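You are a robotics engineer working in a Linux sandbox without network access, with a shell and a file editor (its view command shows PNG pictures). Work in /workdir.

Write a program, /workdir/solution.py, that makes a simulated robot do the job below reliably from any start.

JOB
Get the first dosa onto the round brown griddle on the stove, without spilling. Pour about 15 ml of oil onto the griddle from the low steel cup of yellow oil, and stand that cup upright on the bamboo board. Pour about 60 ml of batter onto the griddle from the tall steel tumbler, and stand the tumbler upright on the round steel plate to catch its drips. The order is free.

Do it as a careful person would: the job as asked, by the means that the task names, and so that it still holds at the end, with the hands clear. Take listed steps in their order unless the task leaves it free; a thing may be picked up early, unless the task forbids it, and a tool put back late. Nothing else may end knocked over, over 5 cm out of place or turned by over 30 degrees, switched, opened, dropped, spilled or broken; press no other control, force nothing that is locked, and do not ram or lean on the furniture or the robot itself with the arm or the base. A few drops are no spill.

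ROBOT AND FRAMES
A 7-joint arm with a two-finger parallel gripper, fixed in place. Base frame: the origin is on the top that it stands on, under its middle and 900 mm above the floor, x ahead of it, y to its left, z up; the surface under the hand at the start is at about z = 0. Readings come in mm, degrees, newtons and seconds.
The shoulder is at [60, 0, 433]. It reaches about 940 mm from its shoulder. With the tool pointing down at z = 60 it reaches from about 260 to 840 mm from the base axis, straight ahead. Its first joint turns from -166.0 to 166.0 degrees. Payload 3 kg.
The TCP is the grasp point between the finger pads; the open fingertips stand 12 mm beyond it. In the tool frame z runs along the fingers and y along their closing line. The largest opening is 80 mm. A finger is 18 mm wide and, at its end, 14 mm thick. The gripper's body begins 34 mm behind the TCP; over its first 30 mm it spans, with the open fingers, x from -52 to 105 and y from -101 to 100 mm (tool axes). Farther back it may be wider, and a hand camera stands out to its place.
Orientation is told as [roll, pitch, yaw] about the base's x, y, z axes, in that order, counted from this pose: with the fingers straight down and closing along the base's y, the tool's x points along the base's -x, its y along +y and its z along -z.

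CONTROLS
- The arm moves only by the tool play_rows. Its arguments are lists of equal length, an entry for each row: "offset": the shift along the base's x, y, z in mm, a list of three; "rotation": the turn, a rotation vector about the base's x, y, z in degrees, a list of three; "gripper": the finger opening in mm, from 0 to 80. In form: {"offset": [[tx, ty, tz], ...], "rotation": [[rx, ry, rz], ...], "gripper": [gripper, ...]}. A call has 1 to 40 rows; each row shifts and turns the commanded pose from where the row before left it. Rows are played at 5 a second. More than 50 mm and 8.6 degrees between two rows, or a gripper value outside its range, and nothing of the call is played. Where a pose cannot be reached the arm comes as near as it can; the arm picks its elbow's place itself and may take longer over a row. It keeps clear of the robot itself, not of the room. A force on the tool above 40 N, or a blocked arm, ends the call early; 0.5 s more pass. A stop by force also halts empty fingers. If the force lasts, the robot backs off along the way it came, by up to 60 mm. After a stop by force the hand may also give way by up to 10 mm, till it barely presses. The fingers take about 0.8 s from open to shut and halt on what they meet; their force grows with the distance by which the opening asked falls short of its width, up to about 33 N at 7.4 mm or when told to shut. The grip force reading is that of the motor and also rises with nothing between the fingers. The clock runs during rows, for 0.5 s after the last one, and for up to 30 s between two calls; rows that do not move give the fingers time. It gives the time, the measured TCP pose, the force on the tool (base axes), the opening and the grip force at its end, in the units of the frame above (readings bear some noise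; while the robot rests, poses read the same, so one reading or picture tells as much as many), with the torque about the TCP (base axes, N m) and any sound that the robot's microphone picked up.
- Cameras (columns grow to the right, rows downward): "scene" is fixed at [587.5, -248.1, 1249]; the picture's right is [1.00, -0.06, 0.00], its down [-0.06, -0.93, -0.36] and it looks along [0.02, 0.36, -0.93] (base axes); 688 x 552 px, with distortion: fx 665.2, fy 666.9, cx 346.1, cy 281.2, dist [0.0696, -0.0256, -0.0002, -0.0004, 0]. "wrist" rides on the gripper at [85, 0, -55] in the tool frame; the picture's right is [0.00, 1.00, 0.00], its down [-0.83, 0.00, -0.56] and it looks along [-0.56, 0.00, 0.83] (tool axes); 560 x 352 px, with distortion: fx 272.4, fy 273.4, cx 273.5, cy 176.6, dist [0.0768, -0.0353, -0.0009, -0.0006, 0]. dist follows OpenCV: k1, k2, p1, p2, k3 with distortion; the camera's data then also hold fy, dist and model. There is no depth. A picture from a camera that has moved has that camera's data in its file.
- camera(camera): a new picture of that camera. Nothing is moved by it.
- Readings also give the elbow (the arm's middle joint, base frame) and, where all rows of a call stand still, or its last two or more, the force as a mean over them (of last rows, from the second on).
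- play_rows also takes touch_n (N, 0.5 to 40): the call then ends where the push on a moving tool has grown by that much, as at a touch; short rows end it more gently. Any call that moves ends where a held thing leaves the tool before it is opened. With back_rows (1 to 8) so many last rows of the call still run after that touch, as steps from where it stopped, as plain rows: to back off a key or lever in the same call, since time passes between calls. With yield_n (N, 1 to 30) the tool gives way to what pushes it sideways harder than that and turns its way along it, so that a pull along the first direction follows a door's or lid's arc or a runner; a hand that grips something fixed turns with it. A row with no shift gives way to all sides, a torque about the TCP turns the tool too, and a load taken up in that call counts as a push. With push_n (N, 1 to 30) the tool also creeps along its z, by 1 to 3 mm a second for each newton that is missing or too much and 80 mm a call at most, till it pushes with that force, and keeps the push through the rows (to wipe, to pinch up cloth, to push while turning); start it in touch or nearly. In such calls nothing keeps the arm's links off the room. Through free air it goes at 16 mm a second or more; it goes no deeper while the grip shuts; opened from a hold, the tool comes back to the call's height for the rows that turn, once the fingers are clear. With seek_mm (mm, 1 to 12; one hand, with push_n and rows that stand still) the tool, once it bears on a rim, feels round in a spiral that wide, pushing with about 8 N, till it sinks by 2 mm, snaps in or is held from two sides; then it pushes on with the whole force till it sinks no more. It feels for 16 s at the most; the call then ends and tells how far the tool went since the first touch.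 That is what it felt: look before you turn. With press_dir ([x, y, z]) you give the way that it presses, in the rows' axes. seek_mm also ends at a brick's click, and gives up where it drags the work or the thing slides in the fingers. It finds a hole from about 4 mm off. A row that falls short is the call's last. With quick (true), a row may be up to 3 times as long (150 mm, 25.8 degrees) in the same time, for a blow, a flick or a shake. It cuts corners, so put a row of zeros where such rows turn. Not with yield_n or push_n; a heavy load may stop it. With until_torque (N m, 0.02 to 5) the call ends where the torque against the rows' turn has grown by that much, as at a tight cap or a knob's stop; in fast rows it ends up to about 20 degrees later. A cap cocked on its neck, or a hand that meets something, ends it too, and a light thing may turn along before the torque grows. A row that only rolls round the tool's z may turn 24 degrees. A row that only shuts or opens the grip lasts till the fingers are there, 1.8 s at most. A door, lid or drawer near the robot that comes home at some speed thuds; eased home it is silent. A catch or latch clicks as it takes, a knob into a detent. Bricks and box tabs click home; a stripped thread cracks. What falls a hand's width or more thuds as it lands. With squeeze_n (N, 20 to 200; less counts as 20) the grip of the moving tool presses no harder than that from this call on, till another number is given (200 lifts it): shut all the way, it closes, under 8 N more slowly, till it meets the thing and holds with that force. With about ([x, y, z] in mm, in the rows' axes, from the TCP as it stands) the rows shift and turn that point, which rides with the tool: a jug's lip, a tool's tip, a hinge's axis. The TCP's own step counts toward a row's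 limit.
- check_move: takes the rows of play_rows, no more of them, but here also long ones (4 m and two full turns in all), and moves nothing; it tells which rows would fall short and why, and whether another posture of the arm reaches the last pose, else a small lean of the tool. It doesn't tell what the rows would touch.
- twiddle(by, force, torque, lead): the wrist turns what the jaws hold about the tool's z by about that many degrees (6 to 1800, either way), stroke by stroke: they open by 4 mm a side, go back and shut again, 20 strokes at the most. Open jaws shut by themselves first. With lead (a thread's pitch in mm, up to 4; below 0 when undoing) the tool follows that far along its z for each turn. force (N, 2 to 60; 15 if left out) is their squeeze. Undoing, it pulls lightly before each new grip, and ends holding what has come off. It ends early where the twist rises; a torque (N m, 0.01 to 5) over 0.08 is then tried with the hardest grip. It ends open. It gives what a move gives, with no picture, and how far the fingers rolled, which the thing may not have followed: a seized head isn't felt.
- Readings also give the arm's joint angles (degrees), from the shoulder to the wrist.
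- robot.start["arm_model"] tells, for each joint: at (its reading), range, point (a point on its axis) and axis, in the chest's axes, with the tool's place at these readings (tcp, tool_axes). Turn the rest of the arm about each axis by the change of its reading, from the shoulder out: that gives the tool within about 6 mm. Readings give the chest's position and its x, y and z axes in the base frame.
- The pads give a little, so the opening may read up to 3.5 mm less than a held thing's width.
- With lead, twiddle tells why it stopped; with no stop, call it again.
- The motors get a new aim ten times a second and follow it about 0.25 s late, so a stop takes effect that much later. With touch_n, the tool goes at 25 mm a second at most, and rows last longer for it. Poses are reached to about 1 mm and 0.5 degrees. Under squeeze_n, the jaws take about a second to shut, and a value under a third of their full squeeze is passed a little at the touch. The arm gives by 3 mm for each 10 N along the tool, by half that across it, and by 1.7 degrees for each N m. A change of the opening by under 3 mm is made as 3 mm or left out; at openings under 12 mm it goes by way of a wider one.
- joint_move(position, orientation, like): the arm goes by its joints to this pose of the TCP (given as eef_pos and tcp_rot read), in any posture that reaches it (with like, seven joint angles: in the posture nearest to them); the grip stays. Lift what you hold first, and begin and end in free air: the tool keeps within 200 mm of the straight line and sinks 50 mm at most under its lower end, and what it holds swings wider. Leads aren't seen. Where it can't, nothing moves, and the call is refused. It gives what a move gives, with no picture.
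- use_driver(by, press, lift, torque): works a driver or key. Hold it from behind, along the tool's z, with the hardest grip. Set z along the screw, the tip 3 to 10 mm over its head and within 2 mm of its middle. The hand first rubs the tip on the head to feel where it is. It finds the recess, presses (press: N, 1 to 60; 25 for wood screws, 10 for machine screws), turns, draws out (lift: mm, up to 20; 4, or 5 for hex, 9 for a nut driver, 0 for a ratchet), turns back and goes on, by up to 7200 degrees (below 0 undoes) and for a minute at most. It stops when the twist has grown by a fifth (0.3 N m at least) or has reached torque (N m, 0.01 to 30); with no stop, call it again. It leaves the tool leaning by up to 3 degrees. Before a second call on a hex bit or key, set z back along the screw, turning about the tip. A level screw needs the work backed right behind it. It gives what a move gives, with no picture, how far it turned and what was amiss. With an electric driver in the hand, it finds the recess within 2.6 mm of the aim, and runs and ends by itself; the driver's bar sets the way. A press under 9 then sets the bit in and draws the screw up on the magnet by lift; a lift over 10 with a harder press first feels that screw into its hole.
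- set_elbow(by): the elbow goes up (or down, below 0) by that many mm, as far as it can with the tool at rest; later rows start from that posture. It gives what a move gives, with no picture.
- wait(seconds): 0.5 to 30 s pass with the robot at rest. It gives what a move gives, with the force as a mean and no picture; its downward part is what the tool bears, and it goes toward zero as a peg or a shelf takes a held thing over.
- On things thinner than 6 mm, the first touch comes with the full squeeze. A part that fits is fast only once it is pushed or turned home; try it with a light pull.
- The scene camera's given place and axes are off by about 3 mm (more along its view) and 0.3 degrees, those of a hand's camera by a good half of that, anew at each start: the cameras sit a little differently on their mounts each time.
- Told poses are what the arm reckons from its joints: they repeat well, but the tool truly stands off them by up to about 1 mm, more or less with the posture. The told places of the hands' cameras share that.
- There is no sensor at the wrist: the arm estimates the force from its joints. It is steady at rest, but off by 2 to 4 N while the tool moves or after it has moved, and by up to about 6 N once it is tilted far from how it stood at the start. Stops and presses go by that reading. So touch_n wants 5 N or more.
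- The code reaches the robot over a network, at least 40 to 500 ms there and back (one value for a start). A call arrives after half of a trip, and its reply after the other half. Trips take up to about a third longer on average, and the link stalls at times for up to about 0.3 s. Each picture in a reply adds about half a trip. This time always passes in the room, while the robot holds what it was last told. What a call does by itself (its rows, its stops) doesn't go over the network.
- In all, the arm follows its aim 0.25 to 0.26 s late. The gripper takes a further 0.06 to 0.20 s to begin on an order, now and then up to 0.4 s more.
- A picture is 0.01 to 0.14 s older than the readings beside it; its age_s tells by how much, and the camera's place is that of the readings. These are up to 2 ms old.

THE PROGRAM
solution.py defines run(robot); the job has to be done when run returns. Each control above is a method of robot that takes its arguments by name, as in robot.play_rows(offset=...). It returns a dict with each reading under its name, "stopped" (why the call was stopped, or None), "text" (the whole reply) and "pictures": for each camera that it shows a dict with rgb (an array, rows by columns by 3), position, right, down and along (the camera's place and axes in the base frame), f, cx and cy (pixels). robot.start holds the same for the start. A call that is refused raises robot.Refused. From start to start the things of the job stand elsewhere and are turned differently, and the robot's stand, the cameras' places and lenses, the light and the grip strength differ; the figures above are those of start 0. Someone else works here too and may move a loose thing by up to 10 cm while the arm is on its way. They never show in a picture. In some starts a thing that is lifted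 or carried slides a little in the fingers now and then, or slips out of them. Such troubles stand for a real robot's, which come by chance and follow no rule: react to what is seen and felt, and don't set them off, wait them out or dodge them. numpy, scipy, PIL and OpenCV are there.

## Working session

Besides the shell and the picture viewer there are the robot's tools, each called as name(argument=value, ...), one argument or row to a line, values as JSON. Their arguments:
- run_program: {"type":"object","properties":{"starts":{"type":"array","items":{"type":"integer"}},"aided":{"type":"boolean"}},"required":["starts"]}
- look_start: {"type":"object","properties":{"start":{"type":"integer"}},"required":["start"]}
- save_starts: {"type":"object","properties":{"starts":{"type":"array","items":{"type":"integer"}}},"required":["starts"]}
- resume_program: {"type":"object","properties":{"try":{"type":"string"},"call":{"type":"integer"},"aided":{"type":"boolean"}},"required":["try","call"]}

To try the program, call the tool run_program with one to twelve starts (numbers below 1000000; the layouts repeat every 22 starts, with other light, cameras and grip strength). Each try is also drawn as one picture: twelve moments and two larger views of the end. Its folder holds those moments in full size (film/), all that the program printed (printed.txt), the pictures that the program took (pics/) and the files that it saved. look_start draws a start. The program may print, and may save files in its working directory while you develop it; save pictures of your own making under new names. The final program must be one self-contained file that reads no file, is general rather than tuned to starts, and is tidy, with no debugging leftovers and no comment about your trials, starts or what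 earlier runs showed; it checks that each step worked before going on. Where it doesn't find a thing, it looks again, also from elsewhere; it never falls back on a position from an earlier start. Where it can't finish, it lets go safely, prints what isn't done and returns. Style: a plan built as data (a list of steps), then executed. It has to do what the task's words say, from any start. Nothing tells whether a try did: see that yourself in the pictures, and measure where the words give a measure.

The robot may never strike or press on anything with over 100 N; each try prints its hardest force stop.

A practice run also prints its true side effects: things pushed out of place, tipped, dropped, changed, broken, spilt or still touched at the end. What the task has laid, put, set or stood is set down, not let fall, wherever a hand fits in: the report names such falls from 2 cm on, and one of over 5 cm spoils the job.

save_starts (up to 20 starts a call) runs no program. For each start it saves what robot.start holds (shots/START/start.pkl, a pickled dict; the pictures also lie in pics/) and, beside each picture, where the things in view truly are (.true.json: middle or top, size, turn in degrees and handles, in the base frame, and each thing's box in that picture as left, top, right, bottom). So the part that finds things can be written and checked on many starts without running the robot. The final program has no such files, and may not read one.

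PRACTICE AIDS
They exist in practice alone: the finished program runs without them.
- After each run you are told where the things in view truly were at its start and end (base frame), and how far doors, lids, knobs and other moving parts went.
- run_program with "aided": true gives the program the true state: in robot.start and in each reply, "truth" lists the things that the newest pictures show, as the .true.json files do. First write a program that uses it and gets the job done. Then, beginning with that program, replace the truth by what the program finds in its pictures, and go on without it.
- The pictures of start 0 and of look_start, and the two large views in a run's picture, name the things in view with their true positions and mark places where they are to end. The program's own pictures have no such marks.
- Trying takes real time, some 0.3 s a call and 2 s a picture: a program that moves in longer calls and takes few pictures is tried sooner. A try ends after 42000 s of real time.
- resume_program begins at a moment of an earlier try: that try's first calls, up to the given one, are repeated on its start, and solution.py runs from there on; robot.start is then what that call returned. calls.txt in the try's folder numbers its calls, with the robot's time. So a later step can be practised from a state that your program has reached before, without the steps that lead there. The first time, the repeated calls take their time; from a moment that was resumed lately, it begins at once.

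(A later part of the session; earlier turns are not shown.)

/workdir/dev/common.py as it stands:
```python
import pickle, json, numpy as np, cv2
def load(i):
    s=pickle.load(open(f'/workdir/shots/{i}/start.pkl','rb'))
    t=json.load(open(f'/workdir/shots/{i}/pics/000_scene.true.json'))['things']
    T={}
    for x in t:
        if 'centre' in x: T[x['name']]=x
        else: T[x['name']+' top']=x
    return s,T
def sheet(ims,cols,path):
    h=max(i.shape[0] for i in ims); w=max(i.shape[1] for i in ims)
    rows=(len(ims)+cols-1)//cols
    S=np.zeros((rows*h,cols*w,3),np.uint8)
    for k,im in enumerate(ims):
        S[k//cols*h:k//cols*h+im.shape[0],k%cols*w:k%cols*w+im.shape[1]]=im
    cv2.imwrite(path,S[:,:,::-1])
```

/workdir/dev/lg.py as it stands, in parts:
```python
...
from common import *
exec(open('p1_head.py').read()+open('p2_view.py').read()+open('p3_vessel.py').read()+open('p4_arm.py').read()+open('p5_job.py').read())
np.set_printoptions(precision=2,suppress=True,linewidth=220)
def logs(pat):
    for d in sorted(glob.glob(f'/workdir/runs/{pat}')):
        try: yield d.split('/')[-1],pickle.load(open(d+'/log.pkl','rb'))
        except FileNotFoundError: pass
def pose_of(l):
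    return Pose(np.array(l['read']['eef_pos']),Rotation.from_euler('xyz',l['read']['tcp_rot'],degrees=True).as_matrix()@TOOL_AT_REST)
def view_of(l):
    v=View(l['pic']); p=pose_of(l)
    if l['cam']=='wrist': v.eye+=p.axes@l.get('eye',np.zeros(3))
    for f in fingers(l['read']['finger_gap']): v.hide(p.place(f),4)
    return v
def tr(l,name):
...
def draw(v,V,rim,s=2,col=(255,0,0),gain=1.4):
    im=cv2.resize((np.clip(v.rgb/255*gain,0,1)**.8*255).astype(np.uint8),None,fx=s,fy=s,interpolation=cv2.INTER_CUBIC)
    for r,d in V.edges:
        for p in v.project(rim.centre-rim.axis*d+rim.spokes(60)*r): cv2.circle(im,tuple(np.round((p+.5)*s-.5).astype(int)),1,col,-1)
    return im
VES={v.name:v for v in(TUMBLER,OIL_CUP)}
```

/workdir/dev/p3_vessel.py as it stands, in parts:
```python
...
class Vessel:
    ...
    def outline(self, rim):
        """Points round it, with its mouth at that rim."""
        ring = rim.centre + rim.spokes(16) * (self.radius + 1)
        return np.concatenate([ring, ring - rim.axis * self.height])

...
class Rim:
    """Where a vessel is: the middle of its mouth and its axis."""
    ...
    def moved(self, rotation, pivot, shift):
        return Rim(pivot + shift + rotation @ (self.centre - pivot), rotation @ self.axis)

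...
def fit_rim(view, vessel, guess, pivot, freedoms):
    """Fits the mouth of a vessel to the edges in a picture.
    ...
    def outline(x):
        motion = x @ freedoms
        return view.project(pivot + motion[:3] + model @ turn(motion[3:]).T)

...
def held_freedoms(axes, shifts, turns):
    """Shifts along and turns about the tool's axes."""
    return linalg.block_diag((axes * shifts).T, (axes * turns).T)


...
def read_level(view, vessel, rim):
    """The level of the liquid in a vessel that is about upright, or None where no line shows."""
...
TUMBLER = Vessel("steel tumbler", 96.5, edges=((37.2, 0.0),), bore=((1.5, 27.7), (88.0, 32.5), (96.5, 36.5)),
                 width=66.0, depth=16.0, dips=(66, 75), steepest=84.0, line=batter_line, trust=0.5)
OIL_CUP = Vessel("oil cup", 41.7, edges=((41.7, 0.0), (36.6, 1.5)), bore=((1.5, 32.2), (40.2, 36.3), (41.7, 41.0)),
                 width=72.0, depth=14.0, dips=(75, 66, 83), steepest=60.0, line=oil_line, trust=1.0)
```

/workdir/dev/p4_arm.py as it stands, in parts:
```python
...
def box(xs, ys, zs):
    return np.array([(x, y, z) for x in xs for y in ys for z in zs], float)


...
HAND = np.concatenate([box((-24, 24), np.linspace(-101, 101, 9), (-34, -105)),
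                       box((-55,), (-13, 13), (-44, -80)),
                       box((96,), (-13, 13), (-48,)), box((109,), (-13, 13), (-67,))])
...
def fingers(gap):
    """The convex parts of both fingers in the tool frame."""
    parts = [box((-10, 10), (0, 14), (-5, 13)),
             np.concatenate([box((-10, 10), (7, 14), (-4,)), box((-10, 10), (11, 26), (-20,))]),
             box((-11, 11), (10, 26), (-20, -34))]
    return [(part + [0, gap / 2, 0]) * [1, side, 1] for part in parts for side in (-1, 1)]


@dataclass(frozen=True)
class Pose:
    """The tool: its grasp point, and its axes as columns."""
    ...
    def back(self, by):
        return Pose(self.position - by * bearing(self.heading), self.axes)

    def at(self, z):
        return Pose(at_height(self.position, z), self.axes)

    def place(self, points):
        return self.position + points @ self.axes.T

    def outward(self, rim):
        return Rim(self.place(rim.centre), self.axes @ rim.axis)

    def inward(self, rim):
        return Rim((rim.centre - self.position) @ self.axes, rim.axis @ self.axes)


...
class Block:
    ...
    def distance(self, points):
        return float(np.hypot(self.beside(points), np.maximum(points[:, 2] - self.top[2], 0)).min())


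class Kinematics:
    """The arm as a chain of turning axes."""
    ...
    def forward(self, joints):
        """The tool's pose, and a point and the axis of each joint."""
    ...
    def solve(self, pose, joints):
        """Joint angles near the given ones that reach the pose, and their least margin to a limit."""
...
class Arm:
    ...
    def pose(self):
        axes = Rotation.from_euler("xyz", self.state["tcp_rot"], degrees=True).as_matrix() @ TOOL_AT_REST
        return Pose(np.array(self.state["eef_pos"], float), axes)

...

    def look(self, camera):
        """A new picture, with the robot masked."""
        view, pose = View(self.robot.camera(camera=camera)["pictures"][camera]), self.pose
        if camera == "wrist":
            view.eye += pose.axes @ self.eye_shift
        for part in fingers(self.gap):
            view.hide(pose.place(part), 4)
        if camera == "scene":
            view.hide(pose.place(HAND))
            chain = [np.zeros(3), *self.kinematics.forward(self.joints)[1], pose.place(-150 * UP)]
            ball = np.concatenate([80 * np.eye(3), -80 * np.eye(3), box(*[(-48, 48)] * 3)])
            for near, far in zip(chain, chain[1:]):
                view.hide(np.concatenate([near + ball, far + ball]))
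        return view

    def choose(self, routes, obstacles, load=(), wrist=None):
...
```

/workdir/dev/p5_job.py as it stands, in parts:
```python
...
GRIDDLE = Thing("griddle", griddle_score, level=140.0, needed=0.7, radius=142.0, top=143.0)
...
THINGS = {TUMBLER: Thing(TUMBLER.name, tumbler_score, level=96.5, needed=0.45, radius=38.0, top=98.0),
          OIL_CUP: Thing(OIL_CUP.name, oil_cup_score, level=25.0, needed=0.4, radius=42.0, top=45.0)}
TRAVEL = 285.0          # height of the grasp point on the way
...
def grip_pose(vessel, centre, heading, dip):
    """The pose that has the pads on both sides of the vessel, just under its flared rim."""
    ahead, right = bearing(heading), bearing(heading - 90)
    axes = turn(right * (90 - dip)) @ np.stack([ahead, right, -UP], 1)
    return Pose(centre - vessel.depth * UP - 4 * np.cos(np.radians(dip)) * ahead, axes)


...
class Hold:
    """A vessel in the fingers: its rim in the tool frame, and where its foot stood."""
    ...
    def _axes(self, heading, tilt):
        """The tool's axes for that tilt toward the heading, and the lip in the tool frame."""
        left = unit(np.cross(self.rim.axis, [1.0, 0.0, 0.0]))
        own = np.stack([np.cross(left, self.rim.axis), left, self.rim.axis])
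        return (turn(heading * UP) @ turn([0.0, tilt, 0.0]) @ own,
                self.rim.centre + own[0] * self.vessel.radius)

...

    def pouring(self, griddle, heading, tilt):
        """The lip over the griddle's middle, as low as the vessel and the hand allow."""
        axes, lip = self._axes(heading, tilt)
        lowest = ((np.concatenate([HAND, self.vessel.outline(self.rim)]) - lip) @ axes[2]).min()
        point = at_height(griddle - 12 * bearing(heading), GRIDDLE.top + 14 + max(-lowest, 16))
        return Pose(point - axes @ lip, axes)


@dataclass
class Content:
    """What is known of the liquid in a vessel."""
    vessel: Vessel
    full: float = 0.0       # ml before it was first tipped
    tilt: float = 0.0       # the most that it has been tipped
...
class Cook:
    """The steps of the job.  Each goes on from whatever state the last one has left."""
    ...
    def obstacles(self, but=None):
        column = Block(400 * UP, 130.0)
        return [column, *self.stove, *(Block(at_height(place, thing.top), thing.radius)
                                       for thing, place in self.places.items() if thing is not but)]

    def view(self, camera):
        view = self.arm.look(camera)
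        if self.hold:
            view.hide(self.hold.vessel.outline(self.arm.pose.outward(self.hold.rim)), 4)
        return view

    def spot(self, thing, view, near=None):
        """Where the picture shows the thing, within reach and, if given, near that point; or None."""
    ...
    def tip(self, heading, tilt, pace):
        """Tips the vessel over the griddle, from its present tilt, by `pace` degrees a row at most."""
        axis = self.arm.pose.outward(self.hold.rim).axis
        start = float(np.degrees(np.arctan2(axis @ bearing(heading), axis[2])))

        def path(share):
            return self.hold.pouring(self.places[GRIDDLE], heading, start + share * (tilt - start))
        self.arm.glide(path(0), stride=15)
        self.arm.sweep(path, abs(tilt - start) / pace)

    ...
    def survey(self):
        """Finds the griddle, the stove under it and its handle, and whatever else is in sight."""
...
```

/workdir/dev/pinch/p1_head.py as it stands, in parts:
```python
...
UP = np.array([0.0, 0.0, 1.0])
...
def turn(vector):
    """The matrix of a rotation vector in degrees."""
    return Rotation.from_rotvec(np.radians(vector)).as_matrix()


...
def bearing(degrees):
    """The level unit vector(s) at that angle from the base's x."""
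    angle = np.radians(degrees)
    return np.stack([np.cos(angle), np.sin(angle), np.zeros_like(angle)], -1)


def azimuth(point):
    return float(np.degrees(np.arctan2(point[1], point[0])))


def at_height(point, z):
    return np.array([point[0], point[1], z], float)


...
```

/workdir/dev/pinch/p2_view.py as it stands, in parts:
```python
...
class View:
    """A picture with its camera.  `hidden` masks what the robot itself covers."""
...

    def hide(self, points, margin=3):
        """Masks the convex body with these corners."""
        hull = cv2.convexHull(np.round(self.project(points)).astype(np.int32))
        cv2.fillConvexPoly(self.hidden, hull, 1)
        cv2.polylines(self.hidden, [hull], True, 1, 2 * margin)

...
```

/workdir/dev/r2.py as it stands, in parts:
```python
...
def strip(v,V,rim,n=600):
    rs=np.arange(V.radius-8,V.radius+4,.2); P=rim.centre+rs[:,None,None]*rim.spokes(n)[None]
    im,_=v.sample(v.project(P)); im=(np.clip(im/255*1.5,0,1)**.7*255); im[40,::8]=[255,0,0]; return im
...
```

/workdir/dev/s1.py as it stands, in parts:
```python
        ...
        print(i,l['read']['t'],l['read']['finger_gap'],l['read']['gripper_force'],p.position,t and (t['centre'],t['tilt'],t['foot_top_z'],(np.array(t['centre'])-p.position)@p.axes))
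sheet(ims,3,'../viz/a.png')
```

run_program(
  starts=[2,13,0],
  aided=true,
)

```text
start 2: the program ran to its end; ended at 34 s after 21 calls; force stops 0; side effects: steel tumbler is still touched; picture: runs/016_start2/film.png
truly, at the start (base frame, mm): oil cup middle [817.0, 25.0, 22.0], turned -160.0 degrees; tawa griddle middle [874.0, 277.0, 154.0], turned -38.0 degrees; steel tumbler middle [743.0, -94.0, 49.0], turned 87.0 degrees; steel plate top [335.0, -39.0, 4.0], turned -102.0 degrees; bamboo board middle [290.0, 280.0, 9.0], turned 0.0 degrees; steel plate middle [335.0, -39.0, 11.0], turned -102.0 degrees
truly, at the end (base frame, mm): oil cup middle [817.0, 25.0, 22.0], turned -160.0 degrees; tawa griddle middle [874.0, 277.0, 154.0], turned -38.0 degrees; bamboo board top [290.0, 280.0, 18.0], turned 0.0 degrees; steel tumbler middle [743.0, -95.0, 254.0], turned 87.0 degrees; left stove knob middle [860.0, 154.0, 58.0], turned to 0.0 degrees (shut 0.0, open 165.0); top right drawer unit drawer middle [800.0, 93.0, -120.0], slid to 0.0 (shut 0.0, open 475.0)
truly, parts that move: left stove knob turns from 0 (shut) to 165 (open) degrees: 0 at the start, 0 to 0 on the way, 0 at the end; top right drawer unit drawer slides from 0 (shut) to 475 (open) mm: 0 at the start, 0 to 0 on the way, 0 at the end
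no way of the hand is clear and within reach
no way of the hand is clear and within reach
no way of the hand is clear and within reach
no way of the hand is clear and within reach

start 13: the program ran to its end; ended at 37 s after 21 calls; force stops 0; side effects: steel tumbler is still touched; picture: runs/016_start13/film.png
truly, at the start (base frame, mm): oil cup middle [842.0, 51.0, 22.0], turned 12.0 degrees; tawa griddle middle [874.0, 277.0, 154.0], turned -38.0 degrees; bamboo board top [290.0, 280.0, 18.0], turned 0.0 degrees; steel tumbler middle [674.0, -114.0, 49.0], turned 108.0 degrees; steel plate top [372.0, -61.0, 4.0], turned 90.0 degrees
truly, at the end (base frame, mm): oil cup middle [842.0, 51.0, 22.0], turned 12.0 degrees; tawa griddle middle [874.0, 277.0, 154.0], turned -38.0 degrees; bamboo board top [290.0, 280.0, 18.0], turned 0.0 degrees; steel tumbler middle [676.0, -114.0, 254.0], turned 108.0 degrees; steel plate top [372.0, -61.0, 4.0], turned 90.0 degrees; left stove knob middle [860.0, 154.0, 58.0], turned to 0.0 degrees (shut 0.0, open 165.0); steel plate middle [372.0, -61.0, 11.0], turned 90.0 degrees
truly, parts that move: left stove knob turns from 0 (shut) to 165 (open) degrees: 0 at the start, 0 to 0 on the way, 0 at the end; top right drawer unit drawer slides from 0 (shut) to 475 (open) mm: 0 at the start, 0 to 0 on the way, 0 at the end; second right drawer unit drawer slides from 0 (shut) to 475 (open) mm: 0 at the start, 0 to 0 on the way, 0 at the end
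no way of the hand is clear and within reach
no way of the hand is clear and within reach
no way of the hand is clear and within reach
no way of the hand is clear and within reach

start 0: the program ran to its end; ended at 34 s after 21 calls; force stops 0; side effects: steel tumbler is still touched; picture: runs/016_start0/film.png
truly, at the start (base frame, mm): oil cup middle [699.0, -78.0, 22.0], turned -16.0 degrees; tawa griddle middle [874.0, 277.0, 154.0], turned -38.0 degrees; bamboo board top [290.0, 280.0, 18.0], turned 0.0 degrees; steel tumbler middle [656.0, 56.0, 49.0], turned 112.0 degrees; steel plate top [321.0, -45.0, 4.0], turned -103.0 degrees; bamboo board middle [290.0, 280.0, 9.0], turned 0.0 degrees
truly, at the end (base frame, mm): oil cup middle [699.0, -78.0, 22.0], turned -16.0 degrees; tawa griddle middle [874.0, 277.0, 154.0], turned -38.0 degrees; steel tumbler middle [656.0, 57.0, 253.0], turned 111.0 degrees; steel plate top [321.0, -45.0, 4.0], turned -103.0 degrees; pan support middle [800.0, 335.0, 109.0], turned 0.0 degrees; steel ladle middle [571.0, 268.0, 16.0], turned 88.0 degrees; top right drawer unit drawer middle [800.0, 93.0, -120.0], slid to 0.0 (shut 0.0, open 475.0); steel plate middle [321.0, -45.0, 11.0], turned -103.0 degrees
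truly, parts that move: left stove knob turns from 0 (shut) to 165 (open) degrees: 0 at the start, 0 to 0 on the way, 0 at the end; top right drawer unit drawer slides from 0 (shut) to 475 (open) mm: 0 at the start, 0 to 0 on the way, 0 at the end; second right drawer unit drawer slides from 0 (shut) to 475 (open) mm: 0 at the start, 0 to 0 on the way, 0 at the end; right stove knob turns from 0 (shut) to 165 (open) degrees: 0 at the start, 0 to 0 on the way, 0 at the end
no way of the hand is clear and within reach
no way of the hand is clear and within reach
no way of the hand is clear and within reach
no way of the hand is clear and within reach
```

```bash
cd /workdir/runs; for d in 016_*; do echo $d; grep -v "spot\|stove" $d/notes.txt | cut -c1-160; done
```

```text
016_start0
[1 p0 t0] go 0 160 -20 [30.11 25.  ]
[5 p2 t9] rim [656.02  58.24  91.14] 0.81
[9 p3 t17] pinch 66.1 [ 0.55 -0.61  0.  ] [ 1.59 -1.91 -3.35] q 0.77 tilt 0.4 TRUE 1 [-12.  -1.  29.]
[10 p4 t17] held 66.1 [  7.92  -0.01 -13.89] [23.47  0.29] q 0.72 tilt 0.5 level 42.8 ml 108.2 TRUE 1 [-12.  -1.  29.]
[12 p5 t19] held 66.1 [  7.57  -0.13 -13.84] [23.37  0.36] q 0.75 tilt 0.5 level 43.2 ml 109.1 TRUE 1 [-12.  -1.  29.]
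[14 p6 t24] held 66.1 [  7.67  -0.06 -13.76] [23.49  0.51] q 0.72 tilt 0.7 level 42.4 ml 107.0 TRUE 1 [-11.  -1.  29.]
>> no way of the hand is clear and within reach
[16 p7 t26] held 66.1 [  7.61  -0.11 -13.75] [23.65  0.55] q 0.72 tilt 0.9 level 42.2 ml 106.4 TRUE 1 [-12.  -1.  30.]
>> no way of the hand is clear and within reach
[18 p8 t29] held 66.1 [  7.61  -0.12 -13.75] [23.62  0.62] q 0.72 tilt 0.9 level 42.2 ml 106.4 TRUE 1 [-12.  -1.  30.]
>> no way of the hand is clear and within reach
[20 p9 t31] held 66.1 [  7.61  -0.13 -13.72] [23.52  0.69] q 0.74 tilt 0.9 level 42.4 ml 107.0 TRUE 1 [-12.  -1.  30.]
>> no way of the hand is clear and within reach
[21 p9 t34] q min [ 15.   33.  -22.3  83.   20.2  62.3   7. ] max [ 21.2  54.2 -16.8  93.7  26.5  83.8  11.8]
016_start13
[1 p0 t0] go 0 255 75 [110.43  25.  ]
[5 p2 t10] rim [ 674.55 -115.13   99.15] 0.88
[9 p3 t18] pinch 67.0 [0.6 0.1 0.2] [-1.97  0.78  2.75] q 0.65 tilt 0.2 TRUE 0 [-12.   1.  29.]
[10 p4 t18] held 67.0 [ 5.34  0.04 -6.99] [13.25 -0.53] q 0.79 tilt 10.6 level 55.4 ml 144.8 TRUE 0 [-12.   1.  29.]
[12 p5 t22] held 67.0 [ 5.48 -0.09 -6.95] [13.3 -0.7] q 0.79 tilt 10.6 level 55.6 ml 145.3 TRUE 1 [-12.  -0.  29.]
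[14 p6 t26] held 67.0 [ 5.31  0.03 -6.87] [13.17 -0.57] q 0.78 tilt 10.7 level 55.6 ml 145.3 TRUE 0 [-12.   0.  29.]
>> no way of the hand is clear and within reach
[16 p7 t29] held 67.0 [ 5.2   0.08 -6.92] [13.14 -0.52] q 0.77 tilt 10.7 level 55.8 ml 145.9 TRUE 1 [-12.   0.  29.]
>> no way of the hand is clear and within reach
[18 p8 t32] held 67.0 [ 5.18  0.1  -6.86] [13.08 -0.57] q 0.78 tilt 10.8 level 55.8 ml 145.9 TRUE 0 [-12.   0.  29.]
>> no way of the hand is clear and within reach
[20 p9 t34] held 67.0 [ 5.21  0.11 -6.93] [13.17 -0.62] q 0.77 tilt 10.7 level 55.8 ml 145.9 TRUE 0 [-12.   0.  29.]
>> no way of the hand is clear and within reach
[21 p9 t37] q min [  1.9  25.9  -9.3 100.6 -27.4  38.3 -64.3] max [  5.3  49.4  -7.6 105.6 -23.6  57.8 -56.1]
016_start2
[1 p0 t0] go 0 260 80 [53.51 25.  ]
[5 p2 t10] rim [742.13 -94.53  97.39] 0.85
[9 p3 t17] pinch 67.0 [-0.05  0.17 -0.5 ] [-1.05 -0.5   0.89] q 0.66 tilt 0.3 TRUE 0 [-11.  -1.  29.]
[10 p4 t17] held 67.0 [ 5.13  0.04 -6.79] [13.46 -0.14] q 0.78 tilt 10.2 level 52.3 ml 135.3 TRUE 0 [-11.  -1.  29.]
[12 p5 t20] held 67.0 [ 5.2   0.48 -6.97] [13.38  0.23] q 0.78 tilt 10.3 level 52.4 ml 135.8 TRUE 0 [-12.  -1.  29.]
[14 p6 t24] held 67.0 [ 5.59  0.06 -6.67] [13.63 -0.1 ] q 0.77 tilt 10.0 level 51.8 ml 134.1 TRUE 0 [-11.  -1.  29.]
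>> no way of the hand is clear and within reach
[16 p7 t27] held 67.0 [ 5.5  -0.02 -6.65] [13.43 -0.17] q 0.78 tilt 10.3 level 52.2 ml 135.3 TRUE 0 [-11.  -1.  29.]
>> no way of the hand is clear and within reach
[18 p8 t29] held 67.0 [ 5.43 -0.06 -6.44] [13.16 -0.1 ] q 0.80 tilt 10.5 level 52.4 ml 135.8 TRUE 0 [-11.  -1.  29.]
>> no way of the hand is clear and within reach
[20 p9 t31] held 67.0 [ 5.43 -0.07 -6.49] [13.24 -0.05] q 0.79 tilt 10.4 level 52.4 ml 135.8 TRUE 0 [-11.  -1.  29.]
>> no way of the hand is clear and within reach
[21 p9 t34] q min [  7.   36.3 -13.7  84.2 -18.7  43.9 -72.4] max [ 10.3  58.3 -12.3  89.9 -17.9  60.6 -65.3]
```

```bash
cd /workdir/dev; cat > s2.py <<'EOF'
from lg import *
ims=[]
for n,L in logs(sys.argv[1]):
    for i in map(int,sys.argv[2].split(',')):
        l=L[i]; v=view_of(l); p=pose_of(l)
        nx=next((m for m in L[i+int(sys.argv[3]):] if m['hold']),l); h=nx['hold'] or l['hold']
        V=VES[h[0]]
        im=draw(v,V,p.outward(Rim(*h[1:])),s=2)[240:,160:940]; im=np.ascontiguousarray(im); cv2.putText(im,f'{n} {i}',(5,15),0,.5,(255,255,0)); ims.append(im)
sheet(ims,2,'../viz/a.png')
EOF
python s2.py '016*' 4,6 0
```

```text
(no output)
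```

View /workdir/viz/a.png

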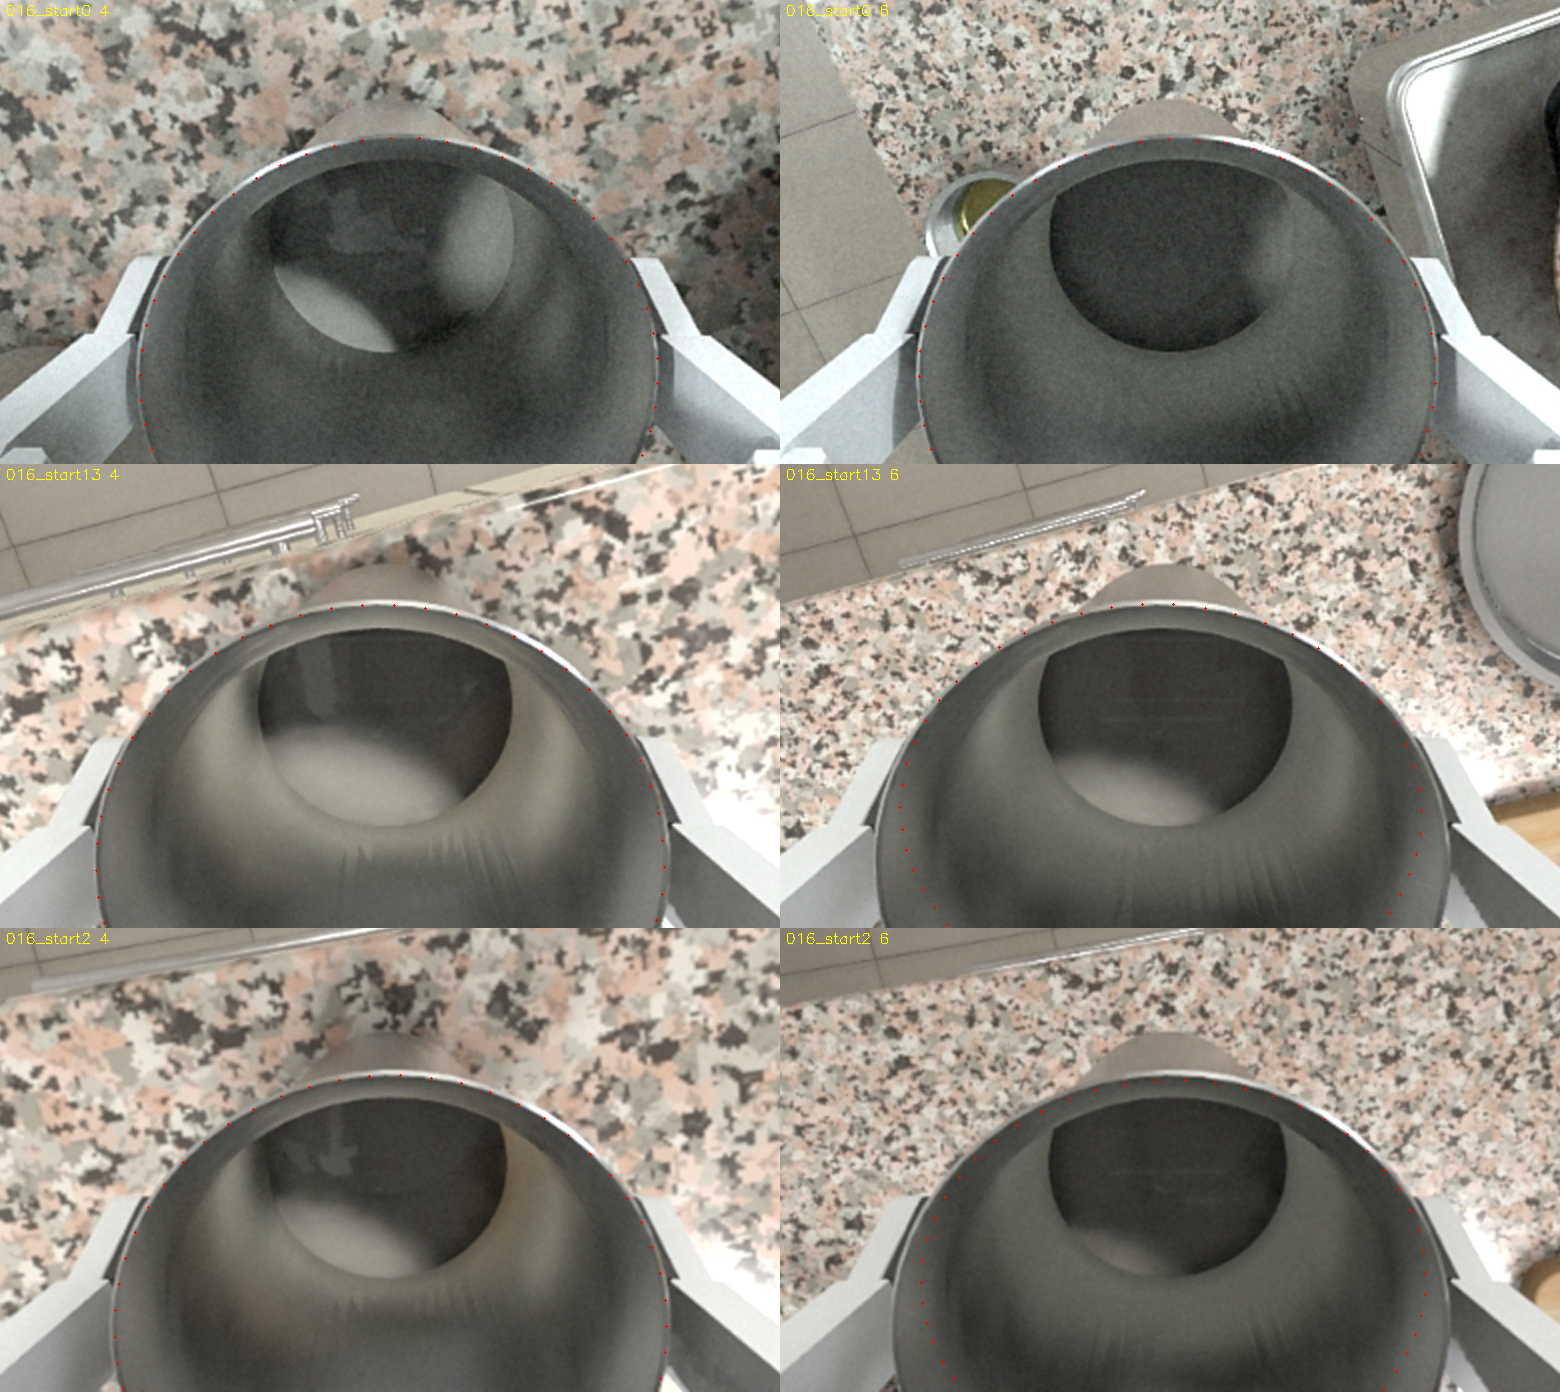

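```bash
cd /workdir/dev; cat > k2.py <<'EOF'
from lg import *
class Fake:
    def __init__(s,start): s.start=start
for n,L in logs('016*'):
    i=int(n.split('start')[1]); s,T=load(i); c=Cook(Fake(s)); v=View(s['pictures']['scene'])
    c.find=lambda th:(c.places.__setitem__(th,c.spot(th,v)),v)[1]; c.survey(); del c.places[THINGS[TUMBLER]]
    l=L[6]; c.arm.state=l['read']; V=TUMBLER; h=Hold(V,grip_pose(V,np.zeros(3),0,66).inward(Rim(np.zeros(3))),None); g=c.places[GRIDDLE]; a=c.arm
    body=np.concatenate([HAND,V.outline(h.rim),*fingers(66)])
    print(n,a.joints,a.pose.heading)
    for hd in range(250,351,10):
        poses=[h.pouring(g,hd,t) for t in(0,15,45,60,75,80,84)]
        tw=(hd-a.pose.heading+180)%360-180; sw=azimuth(g)-azimuth(a.pose.position); q=a.joints+[sw,0,0,0,0,0,sw-tw]; ms=[]
        for p in [poses[0].at(TRAVEL)]+poses: q,m=a.kinematics.solve(p,q); ms.append(round(m))
        print(hd,ms,round(min(b.distance(p.place(body)) for p in poses for b in c.obstacles(GRIDDLE))),q)
    break
EOF
python k2.py; grep -n "def choose" -A24 p4_arm.py | tail -16
```

```text
016_start0 [ 21.2  33.  -22.3  93.7  20.2  79.2  11.8] 159.95996506260872
250 [0, 0, 0, 0, 0, 0, 0, 0] 60 [  17.59   97.86   39.07   34.   -164.    -33.   -209.  ]
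260 [0, 0, 0, 0, 0, 0, 0, 0] 60 [  19.36   99.     42.52   34.   -164.    -33.   -209.  ]
270 [0, 0, 0, 0, 0, 0, 0, 0] 60 [  3.42  94.82 147.11  34.    96.91 -33.   102.21]
280 [0, 0, 0, 0, 7, 8, 6, 6] 60 [  14.24   75.09    4.27   40.15   60.14   71.84 -109.08]
290 [0, 0, 0, 0, 0, 0, 0, 0] 60 [   5.95   79.15   25.73   34.     34.02   79.48 -106.66]
300 [0, 0, 0, 0, 0, 0, 0, 0] 60 [  11.56   95.37   40.77   34.     16.94  104.33 -102.81]
310 [17, 18, 13, 0, 0, 0, 0, 0] 60 [  29.12   99.     55.64   34.     -2.75  152.97 -114.52]
320 [31, 31, 23, 0, 0, 0, 0, 0] 60 [ 45.07  59.89 164.    34.   155.11 150.24 119.  ]
330 [40, 40, 31, 0, 0, 0, 0, 0] 60 [ 44.6   60.9  164.    34.   155.48 149.02 119.  ]
340 [0, 0, 0, 0, 0, 0, 0, 0] 60 [ 14.38  95.8  -37.42  34.    77.63 114.84 119.  ]
350 [0, 0, 0, 0, 0, 0, 0, 0] 60 [ 14.07  96.26 -39.24  34.    75.28 118.36 119.  ]
236-        for number, route in enumerate(routes):
237-            for twist in sorted(range(-320, 321, 5), key=lambda twist: abs(self.joints[6] - twist - wrist)):
238-                poses = route(here.heading + twist)
239-                swing = (azimuth(poses[0].position) - azimuth(here.position) + 180) % 360 - 180
240-                joints = self.joints + [swing, 0, 0, 0, 0, 0, swing - twist]
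241-                room = min(block.distance(pose.place(body)) for pose in poses for block in obstacles)
242-                score = 2 * min(room / 30, 1) - abs(joints[6] - wrist) / 400 - 0.3 * number
243-                if room < 5 or score + 1 <= best or not self.kinematics.low[6] < joints[6] < self.kinematics.high[6]:
244-                    continue
245-                margin = min(self.kinematics.margin(poses, joints), 25)
246-                if margin >= 3 and score + margin / 25 > best:
247-                    best, choice = score + margin / 25, (number, here.heading + twist, twist)
248-                    self.last_choice = (room, margin)  # dev
249-        if choice is None:
250-            raise Trouble("no way of the hand is clear and within reach")
251-        return choice
```

```bash
cd /workdir/dev; cat > k3.py <<'EOF'
from lg import *
s,T=load(0); K=Kinematics(s); print(K.low,K.high)
g0=np.array([800.,335,140])
for V,dip,steep in((TUMBLER,66,80),(TUMBLER,75,80),(TUMBLER,58,80),(OIL_CUP,75,56),(OIL_CUP,66,56)):
  for off in (0,25,45):
    g=g0-off*bearing(azimuth(g0)); h=Hold(V,grip_pose(V,np.zeros(3),0,dip).inward(Rim(np.zeros(3))),None); out=[]
    for hd in range(260,331,10):
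        q=np.array([35,50,-9,70,-30,60,-60.+290-hd]); poses=[h.pouring(g,hd,t) for t in(0,15,45,steep)]; ms=[]
        for p in [poses[0].at(TRAVEL)]+poses: q,m=K.solve(p,q); ms.append(round(m))
        out.append(f'{hd}:{ms[0]:2d},{min(ms[1:-1]):2d},{ms[-1]:2d}')
    print(V.name[:3],dip,off,*out,sep='  ')
EOF
python k3.py
```

```text
[-164.  -99. -164.   34. -164.  -33. -209.] [164.  99. 164. 174. 164. 179. 119.]
ste  66  0  260: 0, 0, 0  270: 0, 0, 0  280: 0, 0, 9  290: 0, 0, 0  300: 0, 0, 0  310:19, 0, 0  320:32, 0, 0  330:40, 0, 0
ste  66  25  260: 0, 0, 0  270: 0, 0,34  280: 0, 0,26  290: 0, 0,11  300:19,18, 0  310:32,14, 0  320:42,10, 0  330:49, 4, 0
ste  66  45  260: 0, 0,43  270: 0, 0,42  280: 0, 0,35  290:16,17,24  300:30,30, 6  310:41,27, 0  320:49,25, 0  330:55,22, 0
ste  75  0  260: 0, 0, 0  270: 0, 0,24  280: 0, 0, 8  290: 0, 0, 0  300: 0, 0, 0  310:16, 0, 0  320:27, 0, 0  330:35, 0, 0
ste  75  25  260: 0, 0,40  270: 0, 0,35  280: 0, 0,25  290: 3, 6, 7  300:20,14, 0  310:31, 2, 0  320:38, 0, 0  330:45, 0, 0
ste  75  45  260: 0, 0,43  270: 0, 0,42  280: 6, 9,34  290:21,23,22  300:31,27, 0  310:39,21, 0  320:46,14, 0  330:52, 3, 0
ste  58  0  260: 0, 0, 0  270: 0, 0, 0  280: 0, 0,11  290: 0, 0, 0  300: 0, 0, 0  310:20, 0, 0  320:34, 0, 0  330:44, 0, 0
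ste  58  25  260: 0, 0, 0  270: 0, 0, 0  280: 0, 0,27  290: 0, 0,15  300:18,18, 0  310:33,20, 0  320:44,21, 0  330:52,21, 0
ste  58  45  260: 0, 0, 0  270: 0, 0,42  280: 0, 0,36  290:10,11,27  300:29,29,14  310:41,32, 0  320:50,32, 0  330:58,32, 0
oil  75  0  260: 0, 0, 0  270: 0, 0,18  280: 0, 0, 8  290: 0, 0, 0  300: 0, 0, 0  310:16, 0, 0  320:28, 0, 0  330:36, 0, 0
oil  75  25  260: 0, 0,36  270: 0, 0,32  280: 0, 0,26  290: 1, 3,17  300:20,13, 2  310:31, 2, 0  320:39, 0, 0  330:46, 0, 0
oil  75  45  260: 0, 0,43  270: 0, 0,40  280: 3, 5,35  290:21,21,29  300:31,26,21  310:40,21, 8  320:46,14, 0  330:52, 5, 0
oil  66  0  260: 0, 0, 0  270: 0, 0, 0  280: 0, 0, 6  290: 0, 0, 0  300: 0, 0, 0  310:19, 0, 0  320:32, 0, 0  330:41, 0, 0
oil  66  25  260: 0, 0, 0  270: 0, 0,30  280: 0, 0,25  290: 0, 0,19  300:19,18,11  310:33,14, 0  320:42,11, 0  330:50, 6, 0
oil  66  45  260: 0, 0,41  270: 0, 0,38  280: 0, 0,35  290:15,15,31  300:30,30,25  310:41,28,18  320:49,25, 9  330:56,23, 0
```

```bash
cd /workdir/dev; python - <<'EOF'
s=open('p4_arm.py').read()
a=s.index('    def look(self'); b=s.index('    def choose')
s=s[:a]+'''    def look(self, camera):
        view = View(self.robot.camera(camera=camera)["pictures"][camera])
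        if camera == "wrist":
            view.eye += self.pose.axes @ self.eye_shift
        return view

    def parts(self):
        """The corners of each convex part of the arm, from the fingers back."""
        pose = self.pose
        chain = [np.zeros(3), *self.kinematics.forward(self.joints)[1], pose.place(-150 * UP)]
        ball = np.concatenate([80 * np.eye(3), -80 * np.eye(3), box(*[(-48, 48)] * 3)])
        return ([pose.place(part) for part in fingers(self.gap)],
                [pose.place(HAND), *(np.concatenate([near + ball, far + ball]) for near, far in zip(chain, chain[1:]))])

'''+s[b:]
s=s.replace('"""The corners of each convex part of the arm, from the fingers back."""','"""The corners of each convex part of the fingers, and of the rest of the arm."""')
open('p4_arm.py','w').write(s)
s=open('p5_job.py').read()
s=s.replace('''        view = self.arm.look(camera)
        if self.hold:
            view.hide(self.hold.vessel.outline(self.arm.pose.outward(self.hold.rim)), 4)
        return view
''','''        """A new picture, with the robot and its load masked."""
        view, (near, far) = self.arm.look(camera), self.arm.parts()
        load = [self.hold.vessel.outline(self.arm.pose.outward(self.hold.rim))] if self.hold else []
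        for part in near + load + (far if camera == "scene" else []):
            view.hide(part)
        return view
''')
a=s.index('    def pouring(self'); b=s.index('@dataclass\nclass Content')
s=s[:a]+'''    def pouring(self, griddle, heading, tilt):
        """The lip over the griddle, as low as the vessel and the hand allow.

        To save reach, the lip stays a little short of the middle and the hand swivels toward the base as it tips.
        """
        heading += 0.35 * tilt * np.sin(np.radians(heading - azimuth(griddle)))
        axes, lip = self._axes(heading, tilt)
        lowest = ((np.concatenate([HAND, self.vessel.outline(self.rim)]) - lip) @ axes[2]).min()
        point = griddle - 30 * bearing(azimuth(griddle)) - 12 * bearing(heading)
        return Pose(at_height(point, GRIDDLE.top + 14 + max(-lowest, 16)) - axes @ lip, axes)


'''+s[b:]
s=s.replace('''        axis = self.arm.pose.outward(self.hold.rim).axis
        start = float(np.degrees(np.arctan2(axis @ bearing(heading), axis[2])))
''','''        rim = self.arm.pose.outward(self.hold.rim)
        start = rim.tilt * np.sign(rim.axis @ bearing(heading))
''')
open('p5_job.py','w').write(s)
s=open('p2_view.py').read().replace('def hide(self, points, margin=3)','def hide(self, points)').replace('1, 2 * margin)','1, 8)'); open('p2_view.py','w').write(s)
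s=open('lg.py').read().replace("    for f in fingers(l['read']['finger_gap']): v.hide(p.place(f),4)\n",""); open('lg.py','w').write(s)
EOF
sed -i 's/range(260,331,10)/range(280,351,10)/; s/for off in (0,25,45)/for off in (-10,0)/' k3.py; python k3.py
cat > h2.py <<'EOF'
from lg import *
from dataclasses import replace
for edges in (((37.2,0),),((37.2,0),(32.5,8.5))):
  V=replace(TUMBLER,edges=edges); print(edges)
  for n,L in logs('016*'):
    h0=Rim(*L[4]['hold'][1:])
    for i in (4,5,6,8):
        l=L[i]; v=view_of(l); p=pose_of(l); o=[]
        for fr,ang in((((1,.3,1),(.5,2,.5)),0),(((4,1,4),(1.5,6,1.5)),0),(((4,1,4),(1.5,6,1.5)),10),(((4,1,4),(1.5,6,1.5)),-10)):
            r,q=fit_rim(v,V,p.outward(h0.moved(turn([0,ang,0]),np.zeros(3),0)),p.position,held_freedoms(p.axes,*fr)); h=p.inward(r)
            o.append(f'{h.centre[0]:4.1f} {h.centre[2]:5.1f} {np.degrees(np.arcsin(h.axis[0])):4.1f} q{q:.2f} z{read_level(v,TUMBLER,r) or 0:4.1f}')
        print(n[4:],i,*o,sep=' | ')
EOF
python h2.py
```

```text
[-164.  -99. -164.   34. -164.  -33. -209.] [164.  99. 164. 174. 164. 179. 119.]
ste  66  -10  280: 0, 0,40  290: 0, 0,37  300:16,12,31  310:30,15,19  320:40,11, 0  330:48, 5, 0  340:54, 0, 0  350:58, 0, 0
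ste  66  0  280: 0, 0,42  290: 0, 2,41  300:22,20,35  310:35,22,24  320:44,19, 2  330:51,16, 0  340:57,11, 0  350:61, 5, 0
ste  75  -10  280: 0, 0,41  290: 0, 0,38  300:17,15,31  310:28,14,17  320:36, 0, 0  330:43, 0, 0  340:48, 0, 0  350:52, 0, 0
ste  75  0  280: 0, 0,42  290: 9,12,42  300:24,22,35  310:33,21,23  320:40,13, 0  330:47, 0, 0  340:52, 0, 0  350:55, 0, 0
ste  58  -10  280: 0, 0,41  290: 0, 0,37  300:14, 9,31  310:31,16,21  320:42,17, 0  330:50,17, 0  340:57,17, 0  350:60,18, 0
ste  58  0  280: 0, 0,43  290: 0, 0,41  300:21,17,35  310:35,23,26  320:45,23,10  330:53,24, 0  340:60,24, 0  350:59,24, 0
oil  75  -10  280: 0, 0,34  290: 0, 0,29  300:17,14,23  310:28,13,12  320:37, 0, 0  330:44, 0, 0  340:49, 0, 0  350:53, 0, 0
oil  75  0  280: 0, 0,38  290: 8, 9,34  300:23,22,28  310:33,20,19  320:41,13, 4  330:47, 0, 0  340:52, 0, 0  350:57, 0, 0
oil  66  -10  280: 0, 0,30  290: 0, 0,27  300:15,12,22  310:30,15,15  320:40,11, 1  330:48, 6, 0  340:55, 0, 0  350:59, 0, 0
oil  66  0  280: 0, 0,35  290: 0, 0,32  300:22,19,28  310:35,22,22  320:44,19,13  330:51,16, 0  340:57,12, 0  350:62, 7, 0
((37.2, 0),)
start0 | 4 |  8.1 -14.1 23.8 q0.87 z43.1 |  8.2 -14.1 23.6 q0.87 z43.3 |  8.2 -14.1 23.2 q0.86 z43.7 |  9.1 -16.4 29.3 q0.78 z33.1
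start0 | 5 |  7.9 -14.2 23.6 q0.87 z43.3 |  7.9 -14.2 23.5 q0.87 z43.5 |  8.0 -14.2 22.5 q0.86 z44.7 | 10.2 -18.6 32.2 q0.82 z25.6
start0 | 6 |  7.9 -14.1 23.8 q0.84 z42.6 |  7.7 -13.5 22.3 q0.84 z44.8 |  7.8 -13.5 22.0 q0.84 z45.2 |  7.9 -14.0 23.9 q0.84 z42.6
start0 | 8 |  7.9 -14.2 24.0 q0.86 z42.4 |  7.9 -13.9 23.3 q0.85 z43.4 |  7.9 -13.9 23.0 q0.83 z44.0 |  7.8 -14.0 23.9 q0.84 z42.6
start13 | 4 |  8.2 -14.3 23.7 q0.93 z41.4 |  8.3 -14.5 23.9 q0.90 z41.0 |  8.3 -14.3 23.5 q0.92 z41.6 |  8.3 -14.5 24.1 q0.90 z40.6
start13 | 5 |  8.4 -14.3 23.9 q0.92 z41.2 |  8.4 -14.3 24.0 q0.90 z41.0 |  8.4 -14.3 23.8 q0.90 z41.2 |  8.4 -14.4 24.3 q0.92 z40.6
start13 | 6 |  8.2 -14.3 23.9 q0.93 z41.4 |  8.2 -14.3 23.9 q0.92 z41.2 |  8.3 -14.3 23.6 q0.91 z41.4 |  8.2 -14.3 24.2 q0.92 z40.8
start13 | 8 |  8.1 -14.4 23.9 q0.94 z41.4 |  8.2 -14.4 23.9 q0.92 z41.2 |  8.2 -14.4 23.6 q0.92 z41.4 |  8.2 -14.5 24.2 q0.92 z40.8
start2 | 4 |  8.2 -14.3 24.2 q0.92 z36.4 |  8.2 -14.3 24.3 q0.92 z36.2 |  8.2 -14.3 24.0 q0.92 z36.6 |  8.4 -14.7 25.2 q0.91 z34.6
start2 | 5 |  8.4 -14.7 24.1 q0.93 z36.6 |  8.6 -15.1 24.8 q0.93 z35.2 |  8.4 -14.7 24.1 q0.93 z36.6 |  8.4 -14.8 24.6 q0.93 z35.8
start2 | 6 |  8.7 -14.2 24.3 q0.92 z36.0 |  8.7 -14.2 24.3 q0.92 z36.0 |  8.7 -14.2 24.1 q0.92 z36.4 |  8.7 -14.2 24.7 q0.92 z35.4
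start2 | 8 |  8.6 -14.3 24.3 q0.92 z36.0 |  8.7 -14.3 24.3 q0.92 z36.0 |  8.7 -14.3 24.1 q0.91 z36.4 |  8.6 -14.4 24.7 q0.92 z35.6
((37.2, 0), (32.5, 8.5))
start0 | 4 |  8.1 -14.3 24.9 q0.64 z41.6 |  8.6 -15.1 25.7 q0.64 z39.6 |  9.3 -16.2 25.5 q0.62 z39.0 |  8.4 -14.9 25.9 q0.62 z39.6
start0 | 5 |  7.7 -14.3 24.9 q0.65 z41.8 |  8.5 -15.6 25.8 q0.68 z39.4 |  8.5 -15.4 24.9 q0.67 z40.5 | 10.0 -17.6 26.1 q0.63 z37.4
start0 | 6 |  7.8 -14.0 24.3 q0.62 z42.0 |  7.3 -13.3 24.2 q0.65 z42.8 |  7.6 -13.7 23.8 q0.65 z42.8 |  7.6 -13.8 24.6 q0.66 z42.0
start0 | 8 |  7.8 -14.2 24.6 q0.66 z41.6 |  7.7 -13.9 24.2 q0.66 z42.4 |  7.6 -13.7 23.8 q0.68 z43.0 |  7.2 -13.3 24.9 q0.68 z42.0
start13 | 4 |  8.2 -14.4 24.8 q0.77 z40.0 |  8.2 -14.6 25.3 q0.78 z39.0 |  8.2 -14.6 25.1 q0.78 z39.4 |  8.3 -14.9 26.2 q0.76 z37.6
start13 | 5 |  8.3 -14.4 25.0 q0.77 z39.6 |  8.4 -14.6 25.7 q0.76 z38.6 |  8.3 -14.5 25.3 q0.77 z39.2 |  8.4 -14.8 26.2 q0.75 z37.9
start13 | 6 |  8.1 -14.3 24.7 q0.80 z40.2 |  8.1 -14.4 25.1 q0.79 z39.6 |  8.1 -14.4 24.8 q0.79 z40.0 |  8.1 -14.4 25.4 q0.80 z39.2
start13 | 8 |  8.1 -14.4 24.7 q0.77 z40.2 |  8.1 -14.5 25.1 q0.77 z39.6 |  8.1 -14.6 25.1 q0.78 z39.6 |  8.1 -14.7 26.0 q0.78 z38.0
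start2 | 4 |  8.1 -14.4 25.1 q0.77 z35.0 |  8.2 -14.5 25.3 q0.78 z34.4 |  8.2 -14.5 25.2 q0.78 z34.8 |  8.2 -14.7 25.8 q0.77 z33.6
start2 | 5 |  8.3 -14.7 24.6 q0.77 z35.8 |  8.4 -14.9 25.0 q0.78 z35.0 |  8.4 -15.0 25.1 q0.78 z34.8 |  8.4 -14.9 25.3 q0.78 z34.8
start2 | 6 |  8.6 -14.3 25.0 q0.77 z34.8 |  8.7 -14.3 25.2 q0.77 z34.6 |  8.6 -14.3 25.0 q0.77 z35.0 |  8.7 -14.4 25.6 q0.77 z34.0
start2 | 8 |  8.6 -14.4 25.0 q0.76 z35.0 |  8.6 -14.5 25.3 q0.77 z34.6 |  8.6 -14.4 25.1 q0.77 z34.8 |  8.6 -14.6 25.7 q0.77 z33.8
```

```bash
cd /workdir/dev; sed -i 's/steepest=84.0/steepest=82.0/; s/steepest=60.0/steepest=58.0/' p3_vessel.py; ./mk.sh p1_head.py p2_view.py p3_vessel.py p4_arm.py p5_job.py d_log.py d4.py
cat > sm.py <<'EOF'
import re,sys,glob
for d in sorted(glob.glob('/workdir/runs/'+sys.argv[1])):
    out=d.split('/')[-1]+': '; last=None
    for l in open(d+'/notes.txt'):
        w=l.split('] ',1)[-1].strip()
        if w.startswith('pinch'): out+='\n  GRIP '+' '.join(w.split()[1:2])+' '+re.search(r'q \S+',w).group(0)+' :'; last=None
        elif w.startswith('held'):
            m=re.search(r'held (\S+) \[(.*?)\] \[(.*?)\] q (\S+) tilt (\S+)',w); c=list(map(float,m[2].split())); a=float(m[3].split()[0]); t=re.search(r'TRUE (\d+)',w); z=re.search(r'level (\S+)',w)
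            if last is None or abs(a-last[0])>1.2 or max(abs(x-y) for x,y in zip(c,last[1]))>1.2: out+=f' <{m[1]} {c[0]:.0f},{c[2]:.0f} a{a:.1f}>'; last=(a,c)
            out+=f' {float(m[5]):.0f}'+(f'/{t[1]}' if t and abs(int(t[1])-float(m[5]))>1.2 else '')+(f'q{m[4]}' if float(m[4])<.65 else '')+(f'L{z[1]}' if z else '')
        elif l.startswith('>>'): out+='\n  '+l.strip()[:150]+'\n   '
        elif w.startswith('POURED'): out+=' {'+re.search(r'(\S+) full',w)[1]+'}'
        elif w.startswith('stood'): out+=' '+' '.join(w.split())
        elif w.startswith('down'): out+=' dn'+re.search(r'\[(.*?)\]',w)[1].split()[2]
    print(out)
EOF
```

```text
(no output)
```

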